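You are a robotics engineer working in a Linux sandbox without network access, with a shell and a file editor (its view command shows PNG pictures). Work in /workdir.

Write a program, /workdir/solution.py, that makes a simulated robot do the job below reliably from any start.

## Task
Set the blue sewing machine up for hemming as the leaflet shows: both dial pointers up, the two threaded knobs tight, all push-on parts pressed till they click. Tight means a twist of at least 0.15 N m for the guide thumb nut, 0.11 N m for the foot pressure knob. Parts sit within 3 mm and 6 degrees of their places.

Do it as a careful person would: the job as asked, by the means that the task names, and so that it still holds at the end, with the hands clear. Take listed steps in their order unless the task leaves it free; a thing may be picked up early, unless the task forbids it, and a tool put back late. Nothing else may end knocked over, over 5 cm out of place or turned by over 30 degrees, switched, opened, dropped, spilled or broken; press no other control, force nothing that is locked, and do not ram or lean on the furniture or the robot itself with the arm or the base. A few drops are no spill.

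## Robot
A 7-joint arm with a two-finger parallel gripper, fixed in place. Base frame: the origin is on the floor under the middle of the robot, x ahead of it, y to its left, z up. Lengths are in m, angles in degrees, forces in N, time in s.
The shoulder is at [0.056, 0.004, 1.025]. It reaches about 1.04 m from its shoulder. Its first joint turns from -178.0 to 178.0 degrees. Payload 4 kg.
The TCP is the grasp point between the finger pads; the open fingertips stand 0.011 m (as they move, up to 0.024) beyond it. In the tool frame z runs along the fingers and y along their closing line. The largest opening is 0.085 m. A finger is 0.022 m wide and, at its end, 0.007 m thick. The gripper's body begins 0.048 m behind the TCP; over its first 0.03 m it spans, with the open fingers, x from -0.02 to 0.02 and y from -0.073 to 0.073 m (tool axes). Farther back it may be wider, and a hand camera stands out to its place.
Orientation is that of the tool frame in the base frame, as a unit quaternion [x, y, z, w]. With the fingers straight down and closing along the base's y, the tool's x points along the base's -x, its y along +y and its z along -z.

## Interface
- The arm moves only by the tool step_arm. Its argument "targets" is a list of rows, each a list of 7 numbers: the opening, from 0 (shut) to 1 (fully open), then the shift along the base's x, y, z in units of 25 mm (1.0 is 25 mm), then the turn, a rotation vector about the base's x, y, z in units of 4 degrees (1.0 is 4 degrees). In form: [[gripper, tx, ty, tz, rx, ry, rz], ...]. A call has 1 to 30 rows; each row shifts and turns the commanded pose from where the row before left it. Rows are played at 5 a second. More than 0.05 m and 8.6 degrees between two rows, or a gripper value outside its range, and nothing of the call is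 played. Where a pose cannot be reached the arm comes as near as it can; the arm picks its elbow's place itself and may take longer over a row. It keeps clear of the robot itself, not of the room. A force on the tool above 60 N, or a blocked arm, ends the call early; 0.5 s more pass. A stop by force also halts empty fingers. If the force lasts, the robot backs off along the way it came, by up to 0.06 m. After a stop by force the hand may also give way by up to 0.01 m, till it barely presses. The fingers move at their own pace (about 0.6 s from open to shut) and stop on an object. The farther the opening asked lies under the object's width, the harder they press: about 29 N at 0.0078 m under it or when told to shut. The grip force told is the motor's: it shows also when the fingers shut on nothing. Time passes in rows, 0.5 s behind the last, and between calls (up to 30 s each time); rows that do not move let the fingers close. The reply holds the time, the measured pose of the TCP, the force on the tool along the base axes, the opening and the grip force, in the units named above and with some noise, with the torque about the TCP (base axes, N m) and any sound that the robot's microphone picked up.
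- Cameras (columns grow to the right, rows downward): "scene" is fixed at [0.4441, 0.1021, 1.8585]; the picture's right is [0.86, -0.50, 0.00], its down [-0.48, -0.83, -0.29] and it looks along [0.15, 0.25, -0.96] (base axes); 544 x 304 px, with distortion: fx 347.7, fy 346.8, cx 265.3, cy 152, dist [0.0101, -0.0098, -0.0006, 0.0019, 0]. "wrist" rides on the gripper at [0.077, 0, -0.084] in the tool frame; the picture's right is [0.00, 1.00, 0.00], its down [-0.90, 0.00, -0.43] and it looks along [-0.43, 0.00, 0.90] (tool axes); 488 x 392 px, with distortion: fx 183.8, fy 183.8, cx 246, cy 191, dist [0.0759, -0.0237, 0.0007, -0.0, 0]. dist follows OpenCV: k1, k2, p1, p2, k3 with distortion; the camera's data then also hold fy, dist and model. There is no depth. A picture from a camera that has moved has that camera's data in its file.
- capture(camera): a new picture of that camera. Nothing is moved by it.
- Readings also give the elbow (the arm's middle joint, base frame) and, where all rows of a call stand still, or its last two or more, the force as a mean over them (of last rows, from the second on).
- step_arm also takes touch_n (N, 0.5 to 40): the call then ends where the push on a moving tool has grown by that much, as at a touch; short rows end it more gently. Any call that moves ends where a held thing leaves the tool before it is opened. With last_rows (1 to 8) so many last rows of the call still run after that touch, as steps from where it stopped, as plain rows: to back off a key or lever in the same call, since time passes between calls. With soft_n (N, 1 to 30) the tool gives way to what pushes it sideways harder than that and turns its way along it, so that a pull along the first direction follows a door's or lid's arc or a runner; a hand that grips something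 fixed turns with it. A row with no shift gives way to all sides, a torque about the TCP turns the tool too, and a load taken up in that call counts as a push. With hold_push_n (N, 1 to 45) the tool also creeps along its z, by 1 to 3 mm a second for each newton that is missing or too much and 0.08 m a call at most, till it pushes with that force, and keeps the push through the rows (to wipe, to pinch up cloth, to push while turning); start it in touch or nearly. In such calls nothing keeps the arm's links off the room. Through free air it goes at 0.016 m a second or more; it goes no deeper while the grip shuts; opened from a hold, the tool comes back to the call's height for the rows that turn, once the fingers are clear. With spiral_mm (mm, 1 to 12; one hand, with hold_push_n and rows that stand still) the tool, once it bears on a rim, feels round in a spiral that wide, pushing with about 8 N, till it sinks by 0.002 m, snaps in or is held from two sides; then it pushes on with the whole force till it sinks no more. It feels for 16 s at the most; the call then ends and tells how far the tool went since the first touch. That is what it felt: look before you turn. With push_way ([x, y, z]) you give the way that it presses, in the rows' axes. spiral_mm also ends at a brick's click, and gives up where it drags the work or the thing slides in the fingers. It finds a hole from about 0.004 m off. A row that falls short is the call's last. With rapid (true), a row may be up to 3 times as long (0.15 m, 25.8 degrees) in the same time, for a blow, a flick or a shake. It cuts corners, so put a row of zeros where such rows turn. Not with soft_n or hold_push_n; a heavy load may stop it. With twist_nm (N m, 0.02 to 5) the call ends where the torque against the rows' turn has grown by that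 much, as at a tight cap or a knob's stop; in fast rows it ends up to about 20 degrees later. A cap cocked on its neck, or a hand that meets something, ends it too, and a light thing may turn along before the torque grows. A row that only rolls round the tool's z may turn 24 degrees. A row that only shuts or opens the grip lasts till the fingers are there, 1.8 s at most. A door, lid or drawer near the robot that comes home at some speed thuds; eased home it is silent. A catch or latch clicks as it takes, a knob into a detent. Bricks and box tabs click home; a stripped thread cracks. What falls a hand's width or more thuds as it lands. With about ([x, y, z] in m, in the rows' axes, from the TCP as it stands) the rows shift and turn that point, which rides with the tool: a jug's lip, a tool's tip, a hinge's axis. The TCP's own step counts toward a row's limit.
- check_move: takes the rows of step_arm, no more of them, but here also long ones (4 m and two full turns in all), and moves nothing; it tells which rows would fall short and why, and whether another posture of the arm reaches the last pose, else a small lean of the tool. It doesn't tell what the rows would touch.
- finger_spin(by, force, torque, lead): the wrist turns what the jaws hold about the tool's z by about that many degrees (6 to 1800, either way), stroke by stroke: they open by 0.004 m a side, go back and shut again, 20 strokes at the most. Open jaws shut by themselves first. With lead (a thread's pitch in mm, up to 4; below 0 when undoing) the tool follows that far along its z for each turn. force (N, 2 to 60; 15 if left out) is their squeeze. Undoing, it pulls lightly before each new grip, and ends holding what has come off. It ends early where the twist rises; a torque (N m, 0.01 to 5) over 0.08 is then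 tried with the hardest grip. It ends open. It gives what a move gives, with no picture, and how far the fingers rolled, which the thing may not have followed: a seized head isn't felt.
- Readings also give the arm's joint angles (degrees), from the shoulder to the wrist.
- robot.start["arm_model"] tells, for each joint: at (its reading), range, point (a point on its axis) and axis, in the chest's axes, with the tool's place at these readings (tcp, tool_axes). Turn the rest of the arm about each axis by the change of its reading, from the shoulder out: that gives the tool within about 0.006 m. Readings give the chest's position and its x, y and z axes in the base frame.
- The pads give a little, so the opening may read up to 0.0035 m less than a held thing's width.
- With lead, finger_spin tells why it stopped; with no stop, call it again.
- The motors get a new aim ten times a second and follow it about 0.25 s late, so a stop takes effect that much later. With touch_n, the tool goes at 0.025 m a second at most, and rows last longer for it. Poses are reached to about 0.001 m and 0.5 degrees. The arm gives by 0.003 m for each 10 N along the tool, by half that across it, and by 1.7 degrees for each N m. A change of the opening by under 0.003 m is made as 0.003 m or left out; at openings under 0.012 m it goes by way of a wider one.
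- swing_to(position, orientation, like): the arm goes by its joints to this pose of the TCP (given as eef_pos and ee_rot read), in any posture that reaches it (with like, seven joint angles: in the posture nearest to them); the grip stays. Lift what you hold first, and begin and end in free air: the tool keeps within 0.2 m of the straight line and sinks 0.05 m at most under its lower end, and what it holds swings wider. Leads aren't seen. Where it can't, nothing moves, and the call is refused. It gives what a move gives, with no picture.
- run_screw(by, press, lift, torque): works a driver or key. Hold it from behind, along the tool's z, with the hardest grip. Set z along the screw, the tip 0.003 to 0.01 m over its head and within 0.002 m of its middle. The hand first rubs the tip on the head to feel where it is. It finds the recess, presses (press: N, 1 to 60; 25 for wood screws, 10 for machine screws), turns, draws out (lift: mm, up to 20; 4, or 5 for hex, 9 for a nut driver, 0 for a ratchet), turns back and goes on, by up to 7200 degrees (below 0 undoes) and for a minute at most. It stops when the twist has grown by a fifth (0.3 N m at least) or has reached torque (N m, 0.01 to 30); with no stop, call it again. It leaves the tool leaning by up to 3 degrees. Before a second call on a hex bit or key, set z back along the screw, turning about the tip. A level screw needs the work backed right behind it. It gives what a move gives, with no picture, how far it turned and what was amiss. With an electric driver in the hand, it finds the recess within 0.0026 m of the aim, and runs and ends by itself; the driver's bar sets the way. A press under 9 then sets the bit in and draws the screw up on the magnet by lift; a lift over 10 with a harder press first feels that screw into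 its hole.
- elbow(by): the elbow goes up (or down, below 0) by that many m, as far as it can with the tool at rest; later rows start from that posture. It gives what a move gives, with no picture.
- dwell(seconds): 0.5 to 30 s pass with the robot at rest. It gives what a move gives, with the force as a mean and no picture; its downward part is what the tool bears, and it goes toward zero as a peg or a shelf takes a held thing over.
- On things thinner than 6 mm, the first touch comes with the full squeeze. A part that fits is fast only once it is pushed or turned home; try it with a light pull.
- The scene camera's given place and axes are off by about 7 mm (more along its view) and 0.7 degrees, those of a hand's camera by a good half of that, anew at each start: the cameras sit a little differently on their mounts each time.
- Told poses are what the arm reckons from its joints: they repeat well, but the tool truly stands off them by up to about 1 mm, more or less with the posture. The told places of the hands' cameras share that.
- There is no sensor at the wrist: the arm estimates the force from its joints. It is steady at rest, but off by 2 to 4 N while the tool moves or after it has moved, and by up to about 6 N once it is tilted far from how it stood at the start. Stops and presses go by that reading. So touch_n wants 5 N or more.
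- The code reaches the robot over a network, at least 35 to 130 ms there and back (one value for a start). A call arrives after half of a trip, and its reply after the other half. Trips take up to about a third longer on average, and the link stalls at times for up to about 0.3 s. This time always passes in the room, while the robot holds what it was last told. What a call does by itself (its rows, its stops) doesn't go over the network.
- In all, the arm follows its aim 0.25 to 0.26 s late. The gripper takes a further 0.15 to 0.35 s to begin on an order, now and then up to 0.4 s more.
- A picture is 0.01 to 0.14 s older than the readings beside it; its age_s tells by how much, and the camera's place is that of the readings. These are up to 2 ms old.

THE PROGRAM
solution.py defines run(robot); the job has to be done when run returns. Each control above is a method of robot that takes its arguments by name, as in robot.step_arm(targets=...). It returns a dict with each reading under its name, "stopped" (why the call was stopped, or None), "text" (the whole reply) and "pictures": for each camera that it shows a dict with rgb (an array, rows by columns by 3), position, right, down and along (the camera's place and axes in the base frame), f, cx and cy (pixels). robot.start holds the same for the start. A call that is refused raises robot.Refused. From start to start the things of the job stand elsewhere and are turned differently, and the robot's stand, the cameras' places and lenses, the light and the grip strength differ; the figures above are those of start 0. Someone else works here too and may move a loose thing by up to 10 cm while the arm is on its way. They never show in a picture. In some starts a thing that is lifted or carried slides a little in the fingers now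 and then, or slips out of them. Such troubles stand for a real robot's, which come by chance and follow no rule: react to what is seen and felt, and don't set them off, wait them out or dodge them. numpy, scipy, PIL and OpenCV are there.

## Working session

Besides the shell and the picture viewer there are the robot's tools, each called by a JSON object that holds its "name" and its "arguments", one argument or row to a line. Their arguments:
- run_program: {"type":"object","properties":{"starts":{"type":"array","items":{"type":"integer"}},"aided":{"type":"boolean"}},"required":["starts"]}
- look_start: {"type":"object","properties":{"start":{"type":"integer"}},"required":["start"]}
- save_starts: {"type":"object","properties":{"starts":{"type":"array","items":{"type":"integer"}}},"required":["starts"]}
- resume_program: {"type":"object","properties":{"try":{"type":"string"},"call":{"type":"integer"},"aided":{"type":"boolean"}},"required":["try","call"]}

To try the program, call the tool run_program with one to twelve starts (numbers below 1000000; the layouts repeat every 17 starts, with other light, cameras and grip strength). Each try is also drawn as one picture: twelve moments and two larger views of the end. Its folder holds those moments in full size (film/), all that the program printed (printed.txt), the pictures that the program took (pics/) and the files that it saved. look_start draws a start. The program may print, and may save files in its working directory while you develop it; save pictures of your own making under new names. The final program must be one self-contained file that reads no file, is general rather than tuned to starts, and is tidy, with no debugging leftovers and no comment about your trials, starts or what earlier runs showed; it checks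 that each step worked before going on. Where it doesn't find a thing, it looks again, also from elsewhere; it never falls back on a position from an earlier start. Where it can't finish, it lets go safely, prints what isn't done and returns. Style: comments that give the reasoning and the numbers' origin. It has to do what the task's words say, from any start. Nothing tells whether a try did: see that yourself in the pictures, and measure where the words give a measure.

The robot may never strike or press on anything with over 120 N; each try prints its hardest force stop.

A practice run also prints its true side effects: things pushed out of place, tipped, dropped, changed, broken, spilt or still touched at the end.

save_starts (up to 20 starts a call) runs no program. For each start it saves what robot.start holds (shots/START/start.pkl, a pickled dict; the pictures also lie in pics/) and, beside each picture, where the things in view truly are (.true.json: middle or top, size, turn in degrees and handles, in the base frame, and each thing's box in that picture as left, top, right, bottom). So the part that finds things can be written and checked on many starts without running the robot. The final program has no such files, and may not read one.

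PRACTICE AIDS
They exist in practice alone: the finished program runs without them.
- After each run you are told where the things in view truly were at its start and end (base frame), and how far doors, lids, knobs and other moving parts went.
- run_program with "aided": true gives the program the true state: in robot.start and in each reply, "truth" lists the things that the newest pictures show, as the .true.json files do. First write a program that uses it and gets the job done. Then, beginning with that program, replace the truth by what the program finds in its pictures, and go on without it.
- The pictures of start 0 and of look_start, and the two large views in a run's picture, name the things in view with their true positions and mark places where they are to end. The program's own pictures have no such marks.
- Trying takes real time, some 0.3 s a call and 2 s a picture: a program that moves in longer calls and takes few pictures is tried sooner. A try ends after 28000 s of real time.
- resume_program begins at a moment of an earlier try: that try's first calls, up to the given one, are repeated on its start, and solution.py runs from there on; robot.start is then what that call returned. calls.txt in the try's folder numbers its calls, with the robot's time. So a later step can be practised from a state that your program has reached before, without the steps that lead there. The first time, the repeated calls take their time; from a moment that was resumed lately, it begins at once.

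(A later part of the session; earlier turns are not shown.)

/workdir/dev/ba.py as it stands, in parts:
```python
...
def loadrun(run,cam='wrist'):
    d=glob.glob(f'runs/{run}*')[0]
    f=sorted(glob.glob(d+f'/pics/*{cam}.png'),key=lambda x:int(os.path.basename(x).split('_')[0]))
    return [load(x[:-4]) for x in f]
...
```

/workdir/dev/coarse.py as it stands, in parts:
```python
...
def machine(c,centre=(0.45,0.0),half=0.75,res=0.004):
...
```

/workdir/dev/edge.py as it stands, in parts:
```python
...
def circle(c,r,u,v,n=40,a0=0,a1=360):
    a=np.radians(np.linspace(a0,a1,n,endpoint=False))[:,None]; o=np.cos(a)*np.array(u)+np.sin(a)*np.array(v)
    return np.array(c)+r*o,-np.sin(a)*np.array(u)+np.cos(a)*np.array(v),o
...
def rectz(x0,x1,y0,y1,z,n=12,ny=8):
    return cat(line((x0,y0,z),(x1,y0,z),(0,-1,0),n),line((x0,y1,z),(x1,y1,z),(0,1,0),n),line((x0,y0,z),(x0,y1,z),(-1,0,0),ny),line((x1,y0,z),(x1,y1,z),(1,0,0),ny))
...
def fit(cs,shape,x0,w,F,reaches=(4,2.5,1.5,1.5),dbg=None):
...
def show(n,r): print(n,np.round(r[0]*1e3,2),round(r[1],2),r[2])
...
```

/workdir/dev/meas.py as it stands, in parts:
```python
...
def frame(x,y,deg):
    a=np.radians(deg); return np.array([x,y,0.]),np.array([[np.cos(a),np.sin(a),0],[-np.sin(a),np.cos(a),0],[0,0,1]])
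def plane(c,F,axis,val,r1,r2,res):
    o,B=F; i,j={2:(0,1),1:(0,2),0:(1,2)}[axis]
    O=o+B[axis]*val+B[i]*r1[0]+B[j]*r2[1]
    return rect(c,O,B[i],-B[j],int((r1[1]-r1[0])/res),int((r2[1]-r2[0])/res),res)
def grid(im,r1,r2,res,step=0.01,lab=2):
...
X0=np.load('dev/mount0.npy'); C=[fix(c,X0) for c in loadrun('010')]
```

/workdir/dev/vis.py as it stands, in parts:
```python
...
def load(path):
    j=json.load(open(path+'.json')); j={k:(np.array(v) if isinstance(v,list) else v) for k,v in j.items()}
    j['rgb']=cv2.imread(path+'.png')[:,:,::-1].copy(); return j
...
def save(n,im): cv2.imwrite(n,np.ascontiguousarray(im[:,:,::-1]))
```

View /workdir/v/b.png

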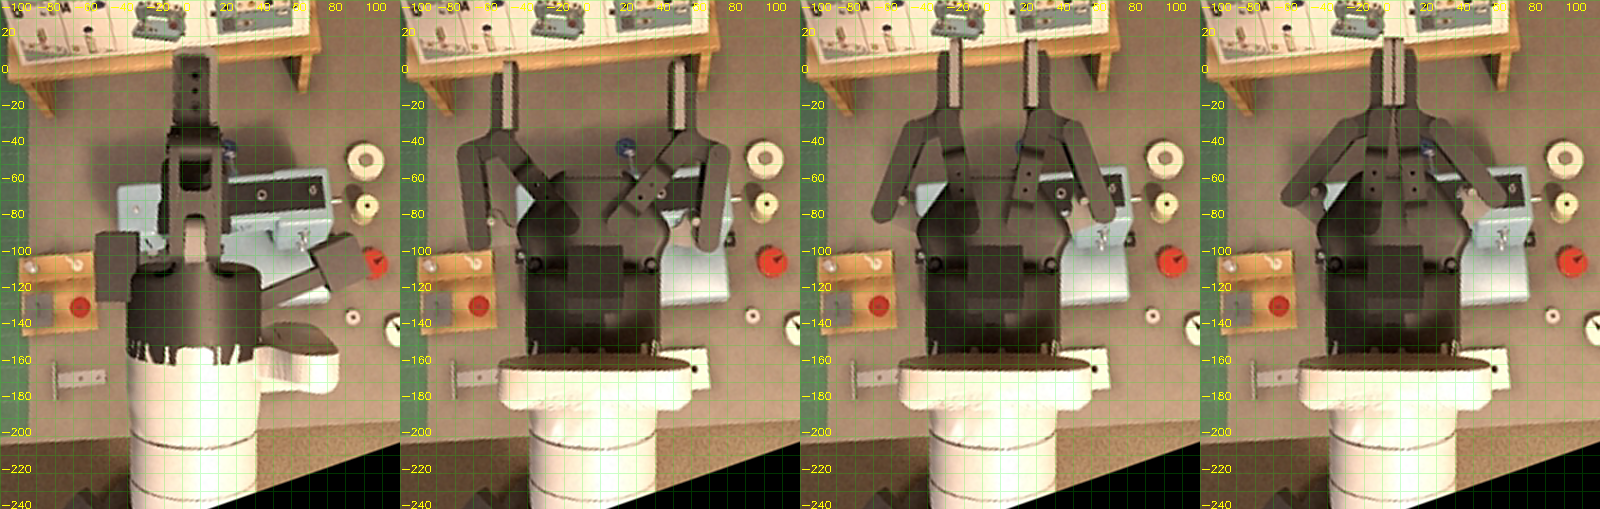

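View /workdir/v/a.png

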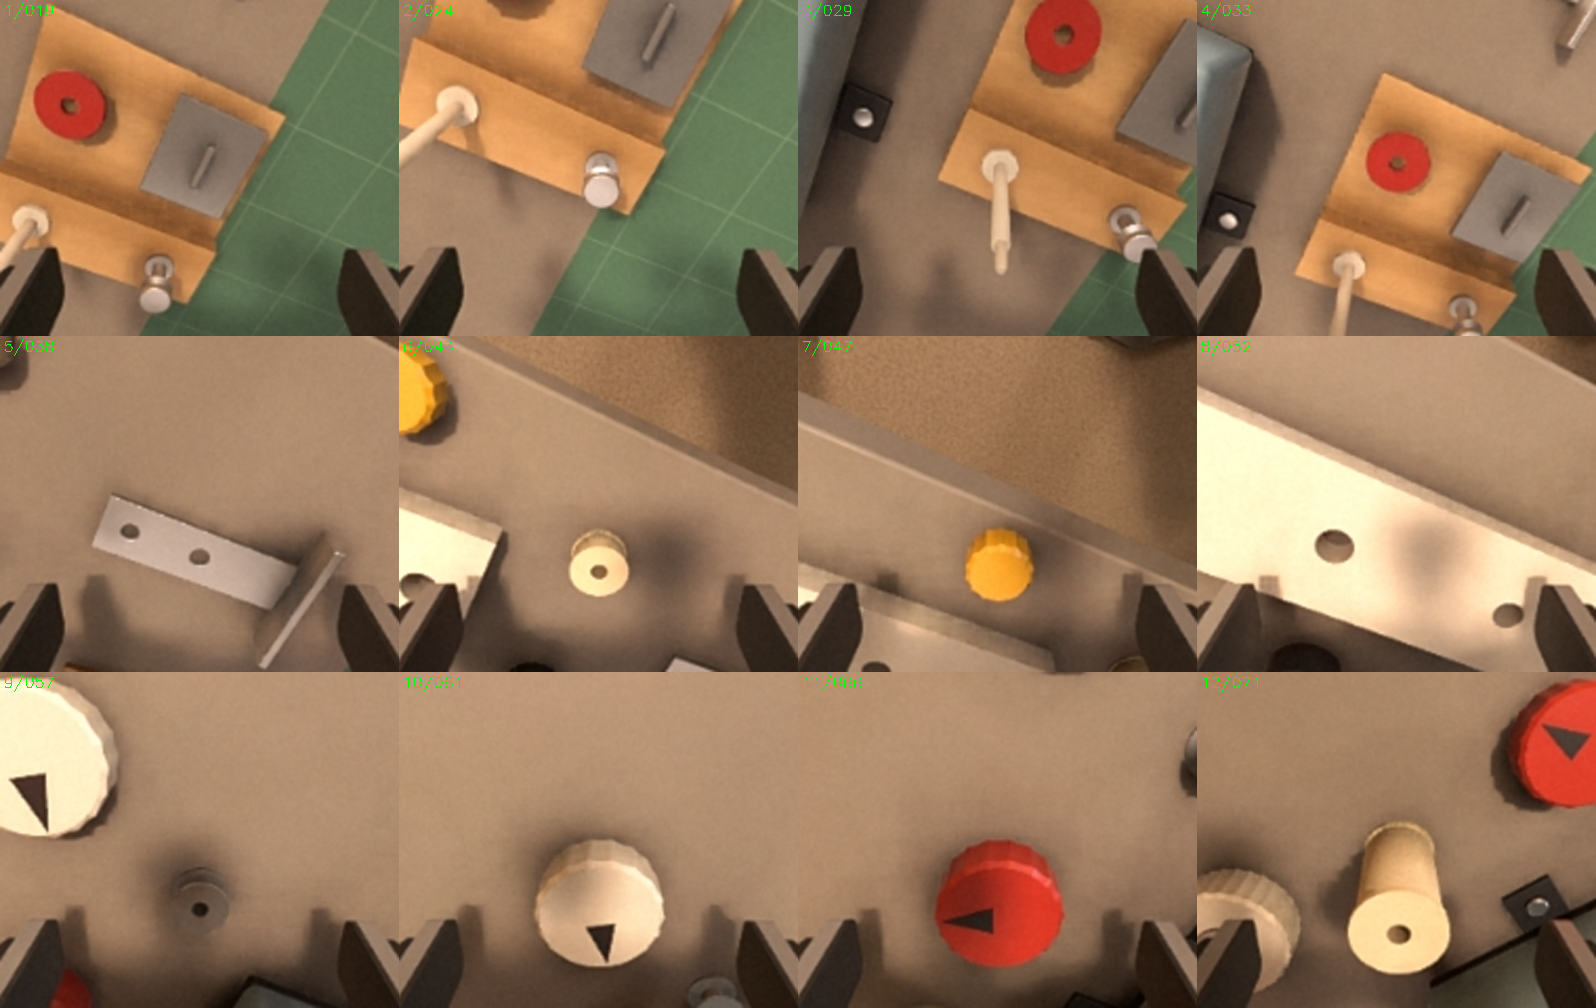

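```bash
cd /workdir
python3 -c "
import sys; sys.path.insert(0,'dev')
from meas import *
P=np.load('dev/poses.npy'); P[2,1:]=(0.38,-0.438,-135);P[13,1:]=(0.616,0.21,-45);P[14,1:]=(0.48,-0.334,-90);P[0,1:]=(0.6187,0.278,-45); np.save('dev/poses.npy',P)
pos={}; ims=[]
for i in range(17):
    F=frame(*P[i,1:]); t={}
    for c in ('scene','wrist'):
        for x in json.load(open(f'shots/{i}/pics/000_{c}.true.json'))['things']: t[x['name']]=x
    for n,x in t.items(): pos.setdefault(n,[]).append([*(F[1]@(x['centre']-F[0]))[:2],np.hypot(x['centre'][0]-0.06,x['centre'][1]),(x['yaw']-P[i,3]+180)%360-180])
    if 'spool pin' in t:
        T=frame(*t['spool pin']['centre'][:2],t['spool pin']['yaw']); print(i,[np.round(1e3*T[1]@(t[n]['centre']-T[0]))[:2] for n in ('thread guide post','spool felt','bobbin cover')],t['bobbin cover']['yaw']-t['spool pin']['yaw'])
    r1,r2=(-0.4,0.3),(-0.05,0.4); res=0.0022
    ims.append(grid(plane(load(f'shots/{i}/pics/000_scene'),F,2,0.93,r1,r2,res),r1,r2,res,0.05,2))
for n,v in pos.items():
    v=np.array(v); print(n,len(v),v.min(0).round(2),v.max(0).round(2))
ims+=[ims[0]*0]*3
save('v/a.png',np.vstack([np.hstack(ims[i:i+5]) for i in range(0,20,5)]))
"
```

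```text
0 [array([-70.,  -1.]), array([  1., -65.]), array([-65., -65.])] 0.0
1 [array([-69.,  -0.]), array([  2., -65.]), array([-64., -65.])] 0.0
2 [array([-71.,   0.]), array([  0., -65.]), array([-66., -65.])] 0.0
3 [array([-71.,   0.]), array([  0., -65.]), array([-66., -65.])] 0.0
4 [array([-70.,   0.]), array([  1., -65.]), array([-65., -65.])] 0.0
5 [array([-70.,  -0.]), array([  2., -65.]), array([-65., -65.])] 0.0
6 [array([-70.,  -1.]), array([  1., -65.]), array([-65., -65.])] 0.0
7 [array([-70.,   0.]), array([  1., -65.]), array([-65., -65.])] 0.0
8 [array([-69.,  -1.]), array([  1., -65.]), array([-64., -66.])] 0.0
9 [array([-69.,   1.]), array([  1., -64.]), array([-66., -64.])] 0.0
10 [array([-70.,   0.]), array([  1., -65.]), array([-65., -65.])] 0.0
11 [array([-70.,  -1.]), array([  1., -65.]), array([-65., -65.])] 0.0
13 [array([-69.,   0.]), array([  1., -66.]), array([-65., -65.])] 0.0
14 [array([-70.,  -0.]), array([  1., -65.]), array([-65., -65.])] 0.0
15 [array([-70.,   1.]), array([ -0., -65.]), array([-65., -65.])] 0.0
16 [array([-69.,   1.]), array([  1., -64.]), array([-65., -64.])] 0.0
bobbin case 17 [  -0.45   -0.25    0.3  -179.  ] [  0.04   0.16   0.75 164.  ]
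wound bobbin 17 [  -0.43   -0.25    0.35 -178.  ] [  0.02   0.15   0.85 158.  ]
hem guide 17 [  -0.43   -0.22    0.27 -178.  ] [ -0.16  -0.08   0.74 165.  ]
top cover 17 [-0.14 -0.24  0.28 -9.  ] [  0.02  -0.15   0.47 170.  ]
spool felt 17 [ -0.28  -0.14   0.29 -21.  ] [-0.22  0.06  0.65 22.  ]
hemming thread spool 17 [  -0.05   -0.22    0.35 -175.  ] [  0.24   0.17   0.76 171.  ]
bare steel bobbin 16 [   0.09   -0.27    0.28 -175.  ] [  0.3    0.09   0.75 170.  ]
bobbin cover 17 [ -0.35  -0.14   0.28 -21.  ] [-0.28  0.06  0.7  22.  ]
guide thumb nut 16 [  -0.42   -0.28    0.29 -169.  ] [  0.18   0.17   0.71 175.  ]
stitch dial 17 [  -0.08   -0.24    0.35 -177.  ] [  0.26   0.19   0.8  175.  ]
length dial 17 [   0.1    -0.22    0.29 -165.  ] [  0.3    0.16   0.77 162.  ]
small handwheel 17 [   0.     -0.2     0.38 -128.  ] [  0.28   0.16   0.85 151.  ]
foot pressure knob 17 [  -0.19   -0.24    0.28 -160.  ] [  0.28   0.12   0.68 172.  ]
thread guide post 16 [ -0.35  -0.08   0.34 -21.  ] [-0.3   0.12  0.74 22.  ]
tension wheel 17 [  -0.1    -0.28    0.33 -163.  ] [  0.27   0.13   0.77 160.  ]
spool pin 16 [ -0.28  -0.08   0.35 -21.  ] [-0.23  0.12  0.69 22.  ]
spool cap 3 [   0.     -0.02    0.49 -102.  ] [  0.18   0.18   0.66 174.  ]
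```

View /workdir/v/a.png

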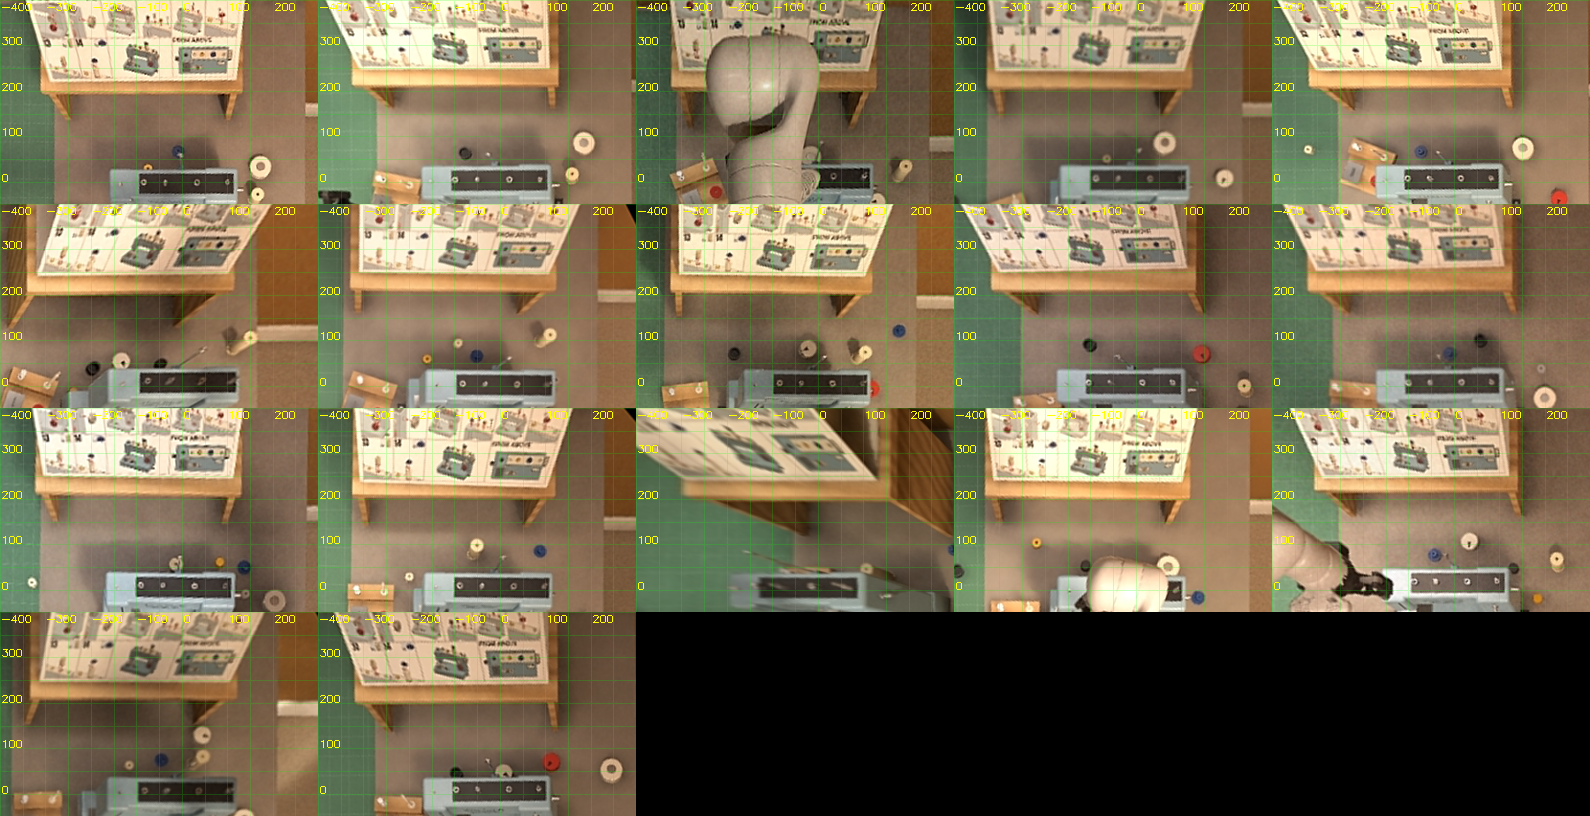

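```bash
cd /workdir
cat > dev/m2.py <<'EOF'
import sys; sys.path.insert(0,'dev')
from edge import *
D=[fix(c,X0) for c in loadrun('011')]; X,Y,Z=np.eye(3); W=frame(0,0,0)
def circ(n,cs,x,y,z,r,w,rr=(3,2,1.5),**k): show(n,fit(cs,lambda p,e:circle(p[:3],p[3],X,Y,**k),[x,y,z,r],w,W,rr))
circ('bobbin',[D[6],D[7],D[5],C[18],C[17]],0.316,0.232,0.752,0.01,(1,1,1))
circ('bobbin hole',[D[6],D[7],D[5],C[18],C[17]],0.316,0.232,0.752,0.003,(-1,-1,-1),(2,1.5))
circ('tension',[D[7],D[6],C[18],C[17]],0.35,0.156,0.754,0.011,(1,0,-1))
circ('sdial',[D[10],D[9],C[16],C[17]],0.649,0.008,0.758,0.021,(1,1,1))
circ('ldial',[D[11],D[12],C[16],C[25]],0.703,0.099,0.758,0.021,(2,-1,-1))
circ('spool',[D[12],C[24],C[28],C[23]],0.757,0.159,0.796,0.016,(1,1,1))
circ('spool hole',[D[12],C[24],C[28],C[23]],0.757,0.159,0.796,0.0035,(-1,-1,-1),(2,1.5))
circ('felt',D[1:5]+[C[18],C[19]],0.361,0.395,0.757,0.016,(2,-1,-1))
circ('felt hole',D[1:5]+[C[18],C[19]],0.361,0.395,0.757,0.004,(-2,1,1),(2,1.5))
circ('pin collar',D[1:5]+[C[18],C[19]],0.406,0.442,0.762,0.009,(-1,0,1))
circ('post head',D[1:4]+[C[18]],0.356,0.491,0.785,0.007,(-1,0,1))
circ('case hole',[C[i] for i in (16,17,19,20,21)],0.5,0.193,0.7545,0.011,(-1,-1,-1),(2,1.5))
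circ('knob',[C[i] for i in (17,18,19,20,21)],0.366,0.284,0.758,0.012,(-1,-1,-1))
T=frame(0.442,0.152,-45); cs=[C[i] for i in (16,17,18,19,20)]+[D[8]]
for x in (-0.092,-0.045,0.023,0.088): show('cover hole',fit(cs,lambda p,e:circle(p[:3],p[3],X,Y,20),[x,0,0.752,0.006],(-1,-1,-1),T,(3,2,1.5)))
show('cover',fit(cs,lambda p,e:rectz(*p),[-0.109,0.109,-0.028,0.028,0.752],(1,1,1),T))
res=0.0002; r1,r2=(-0.02,0.02),(0.745,0.84); a=[]
for (x,y),idx in (((0.406,0.442),(D[3],C[25],C[23])),((0.356,0.491),(D[1],D[2],D[3],C[25]))):
    for c in idx:
        d=np.array([x,y,0])-c['position']; F=frame(x,y,np.degrees(np.arctan2(d[1],d[0]))-90); a.append(grid(plane(c,F,1,0,r1,r2,res),r1,r2,res,0.005,2))
a=np.hstack(a); res=0.00025
b=[grid(plane(D[5],frame(0.282,0.324,-43),2,0.743,(-0.05,0.05),(-0.05,0.05),res),(-0.05,0.05),(-0.05,0.05),res,0.005,2)]
b+=[grid(plane(D[5],frame(0.282,0.324,-43),2,0.756,(-0.05,-0.01),(-0.05,0.05),res),(-0.05,-0.01),(-0.05,0.05),res,0.005,2)]
res=0.0004
b+=[grid(plane(D[4],frame(0.406,0.442,-45),2,z,(-0.1,0.04),(-0.12,0.04),res),(-0.1,0.04),(-0.12,0.04),res,0.01,2) for z in (0.754,0.763)]
b=np.hstack(b); Wd=a.shape[1]
save('v/a.png',np.vstack([np.pad(k,((0,0),(0,Wd-k.shape[1]),(0,0))) for k in (a,b)]))
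EOF
python3 dev/m2.py
```

```text
bobbin [314.81 232.38 750.91  10.31] 0.14 176
bobbin hole [314.77 232.35 751.01   2.84] 0.11 189
tension [348.68 156.62 749.6   12.54] 0.4 134
sdial [647.12   8.48 756.22  21.5 ] 0.32 159
ldial [701.66  99.62 756.41  21.03] 0.28 140
spool [755.67 159.55 795.18  16.14] 0.22 156
spool hole [755.71 159.7  795.14   3.62] 0.25 160
felt [359.52 395.98 754.95  16.02] 0.19 236
felt hole [360.89 394.76 756.44   3.8 ] 0.7 174
pin collar [404.15 442.43 760.75   8.79] 0.15 217
post head [354.23 491.76 784.04   7.4 ] 0.19 116
case hole [498.33 193.74 752.72  11.11] 0.19 189
knob [364.6  285.12 754.73  12.75] 0.21 169
cover hole [-92.46  -0.59 751.3    6.47] 0.15 107
cover hole [-45.44  -0.58 751.49   5.51] 0.16 120
cover hole [ 22.57  -0.62 751.55   6.38] 0.18 120
cover hole [ 87.48  -0.66 751.77   5.4 ] 0.15 100
cover [-110.6   107.97  -28.72   27.61  751.39] 0.11 216
```

View /workdir/v/a.png

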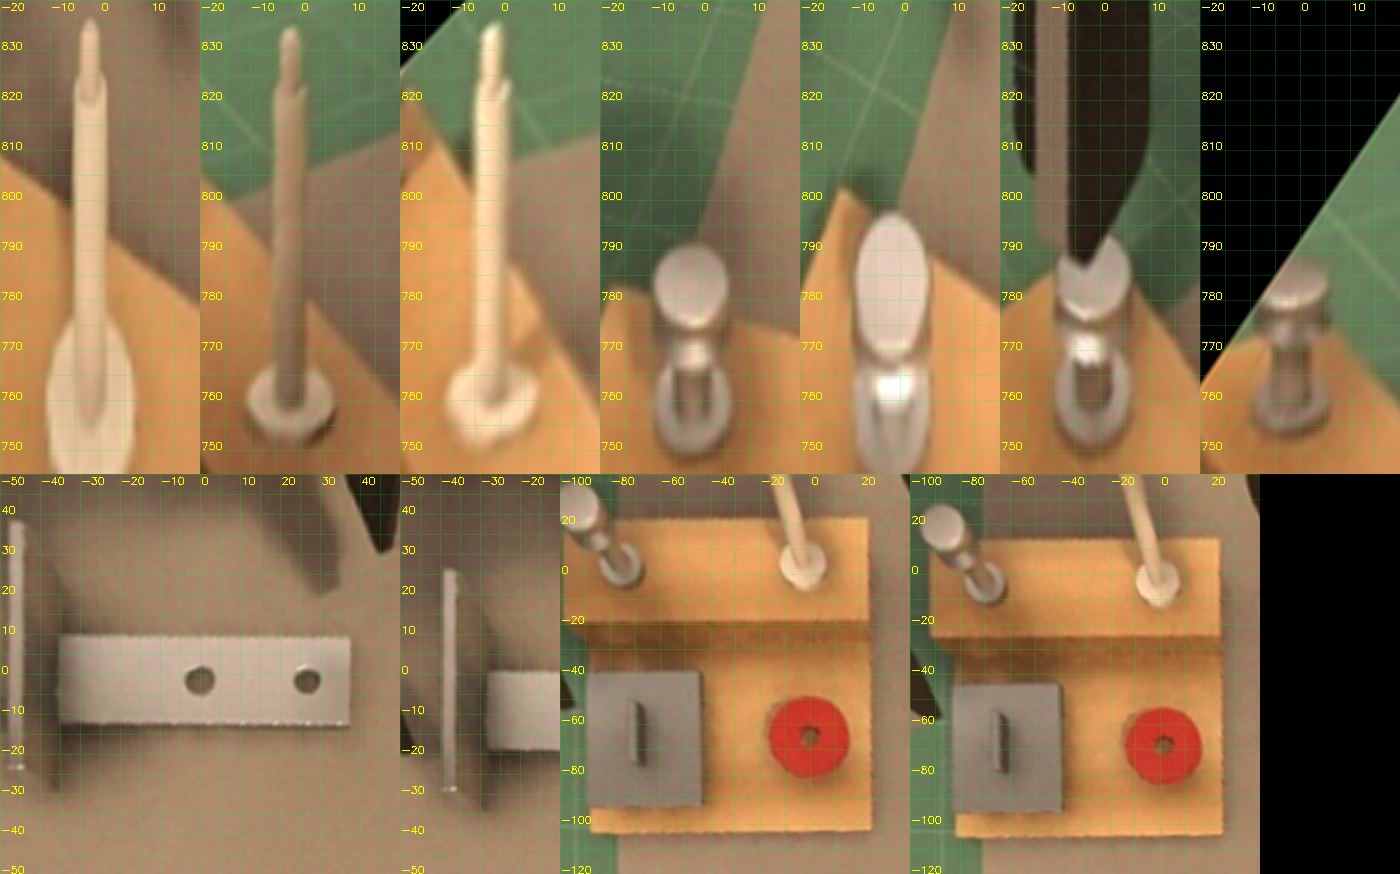

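```bash
cd /workdir
python3 -c "
import sys; sys.path.insert(0,'dev')
from edge import *
from base import CAMP,CAMR
" 2>/dev/null; python3 -c "
import sys; sys.path.insert(0,'dev')
from edge import *
CAMP=np.array([0.077,0,-0.084]); CAMR=np.array([[0,1,0],[-0.902,0,-0.431],[-0.431,0,0.902]])
raw=loadrun('010')
for i in range(4):
    d=pickle.load(open(f'shots/{i}/start.pkl','rb')); c=d['pictures']['wrist']; R=Rot.from_quat(d['ee_rot']).as_matrix()
    print(R.T@(c['position']-d['eef_pos']),(RC(c)@R).ravel().round(4),c['cx'],c['cy'],c['dist'])
ims=[]
for i in (20,21,22):
    c=dict(raw[i]); c['position']=CAMP; c['right'],c['down'],c['along']=CAMR; c=fix(c,X0)
    r1,r2=(-0.06,0.06) if i==20 else (-0.03,0.03),(-0.045,0.035); res=0.00015
    ims.append(grid(plane(c,frame(0,0,0),0,0.011,r1,r2,res).clip(0,160)*1.5,r1,r2,res,0.005,2))
save('v/a.png',np.hstack(ims))
"
```

```text
[ 0.07809904  0.0005562  -0.083     ] [-0.0011  1.      0.0009 -0.9023 -0.0006 -0.4311 -0.4311 -0.0014  0.9023] 246.0 191.0 [ 0.0759 -0.0237  0.0007 -0.      0.    ]
[ 0.0776 -0.0009 -0.0833] [ 0.0002  1.     -0.0013 -0.9027 -0.0004 -0.4303 -0.4303  0.0013  0.9027] 246.0 191.0 [ 0.0759 -0.0237  0.0007 -0.      0.    ]
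[ 0.0779 -0.0007 -0.083 ] [-0.0001  1.     -0.0016 -0.9031 -0.0007 -0.4295 -0.4295  0.0014  0.9031] 246.0 191.0 [ 0.0759 -0.0237  0.0007 -0.      0.    ]
[ 0.07696505 -0.0014     -0.08244623] [ 0.0004  1.     -0.0007 -0.9025  0.     -0.4305 -0.4305  0.0007  0.9025] 246.0 191.0 [ 0.0759 -0.0237  0.0007 -0.      0.    ]
```

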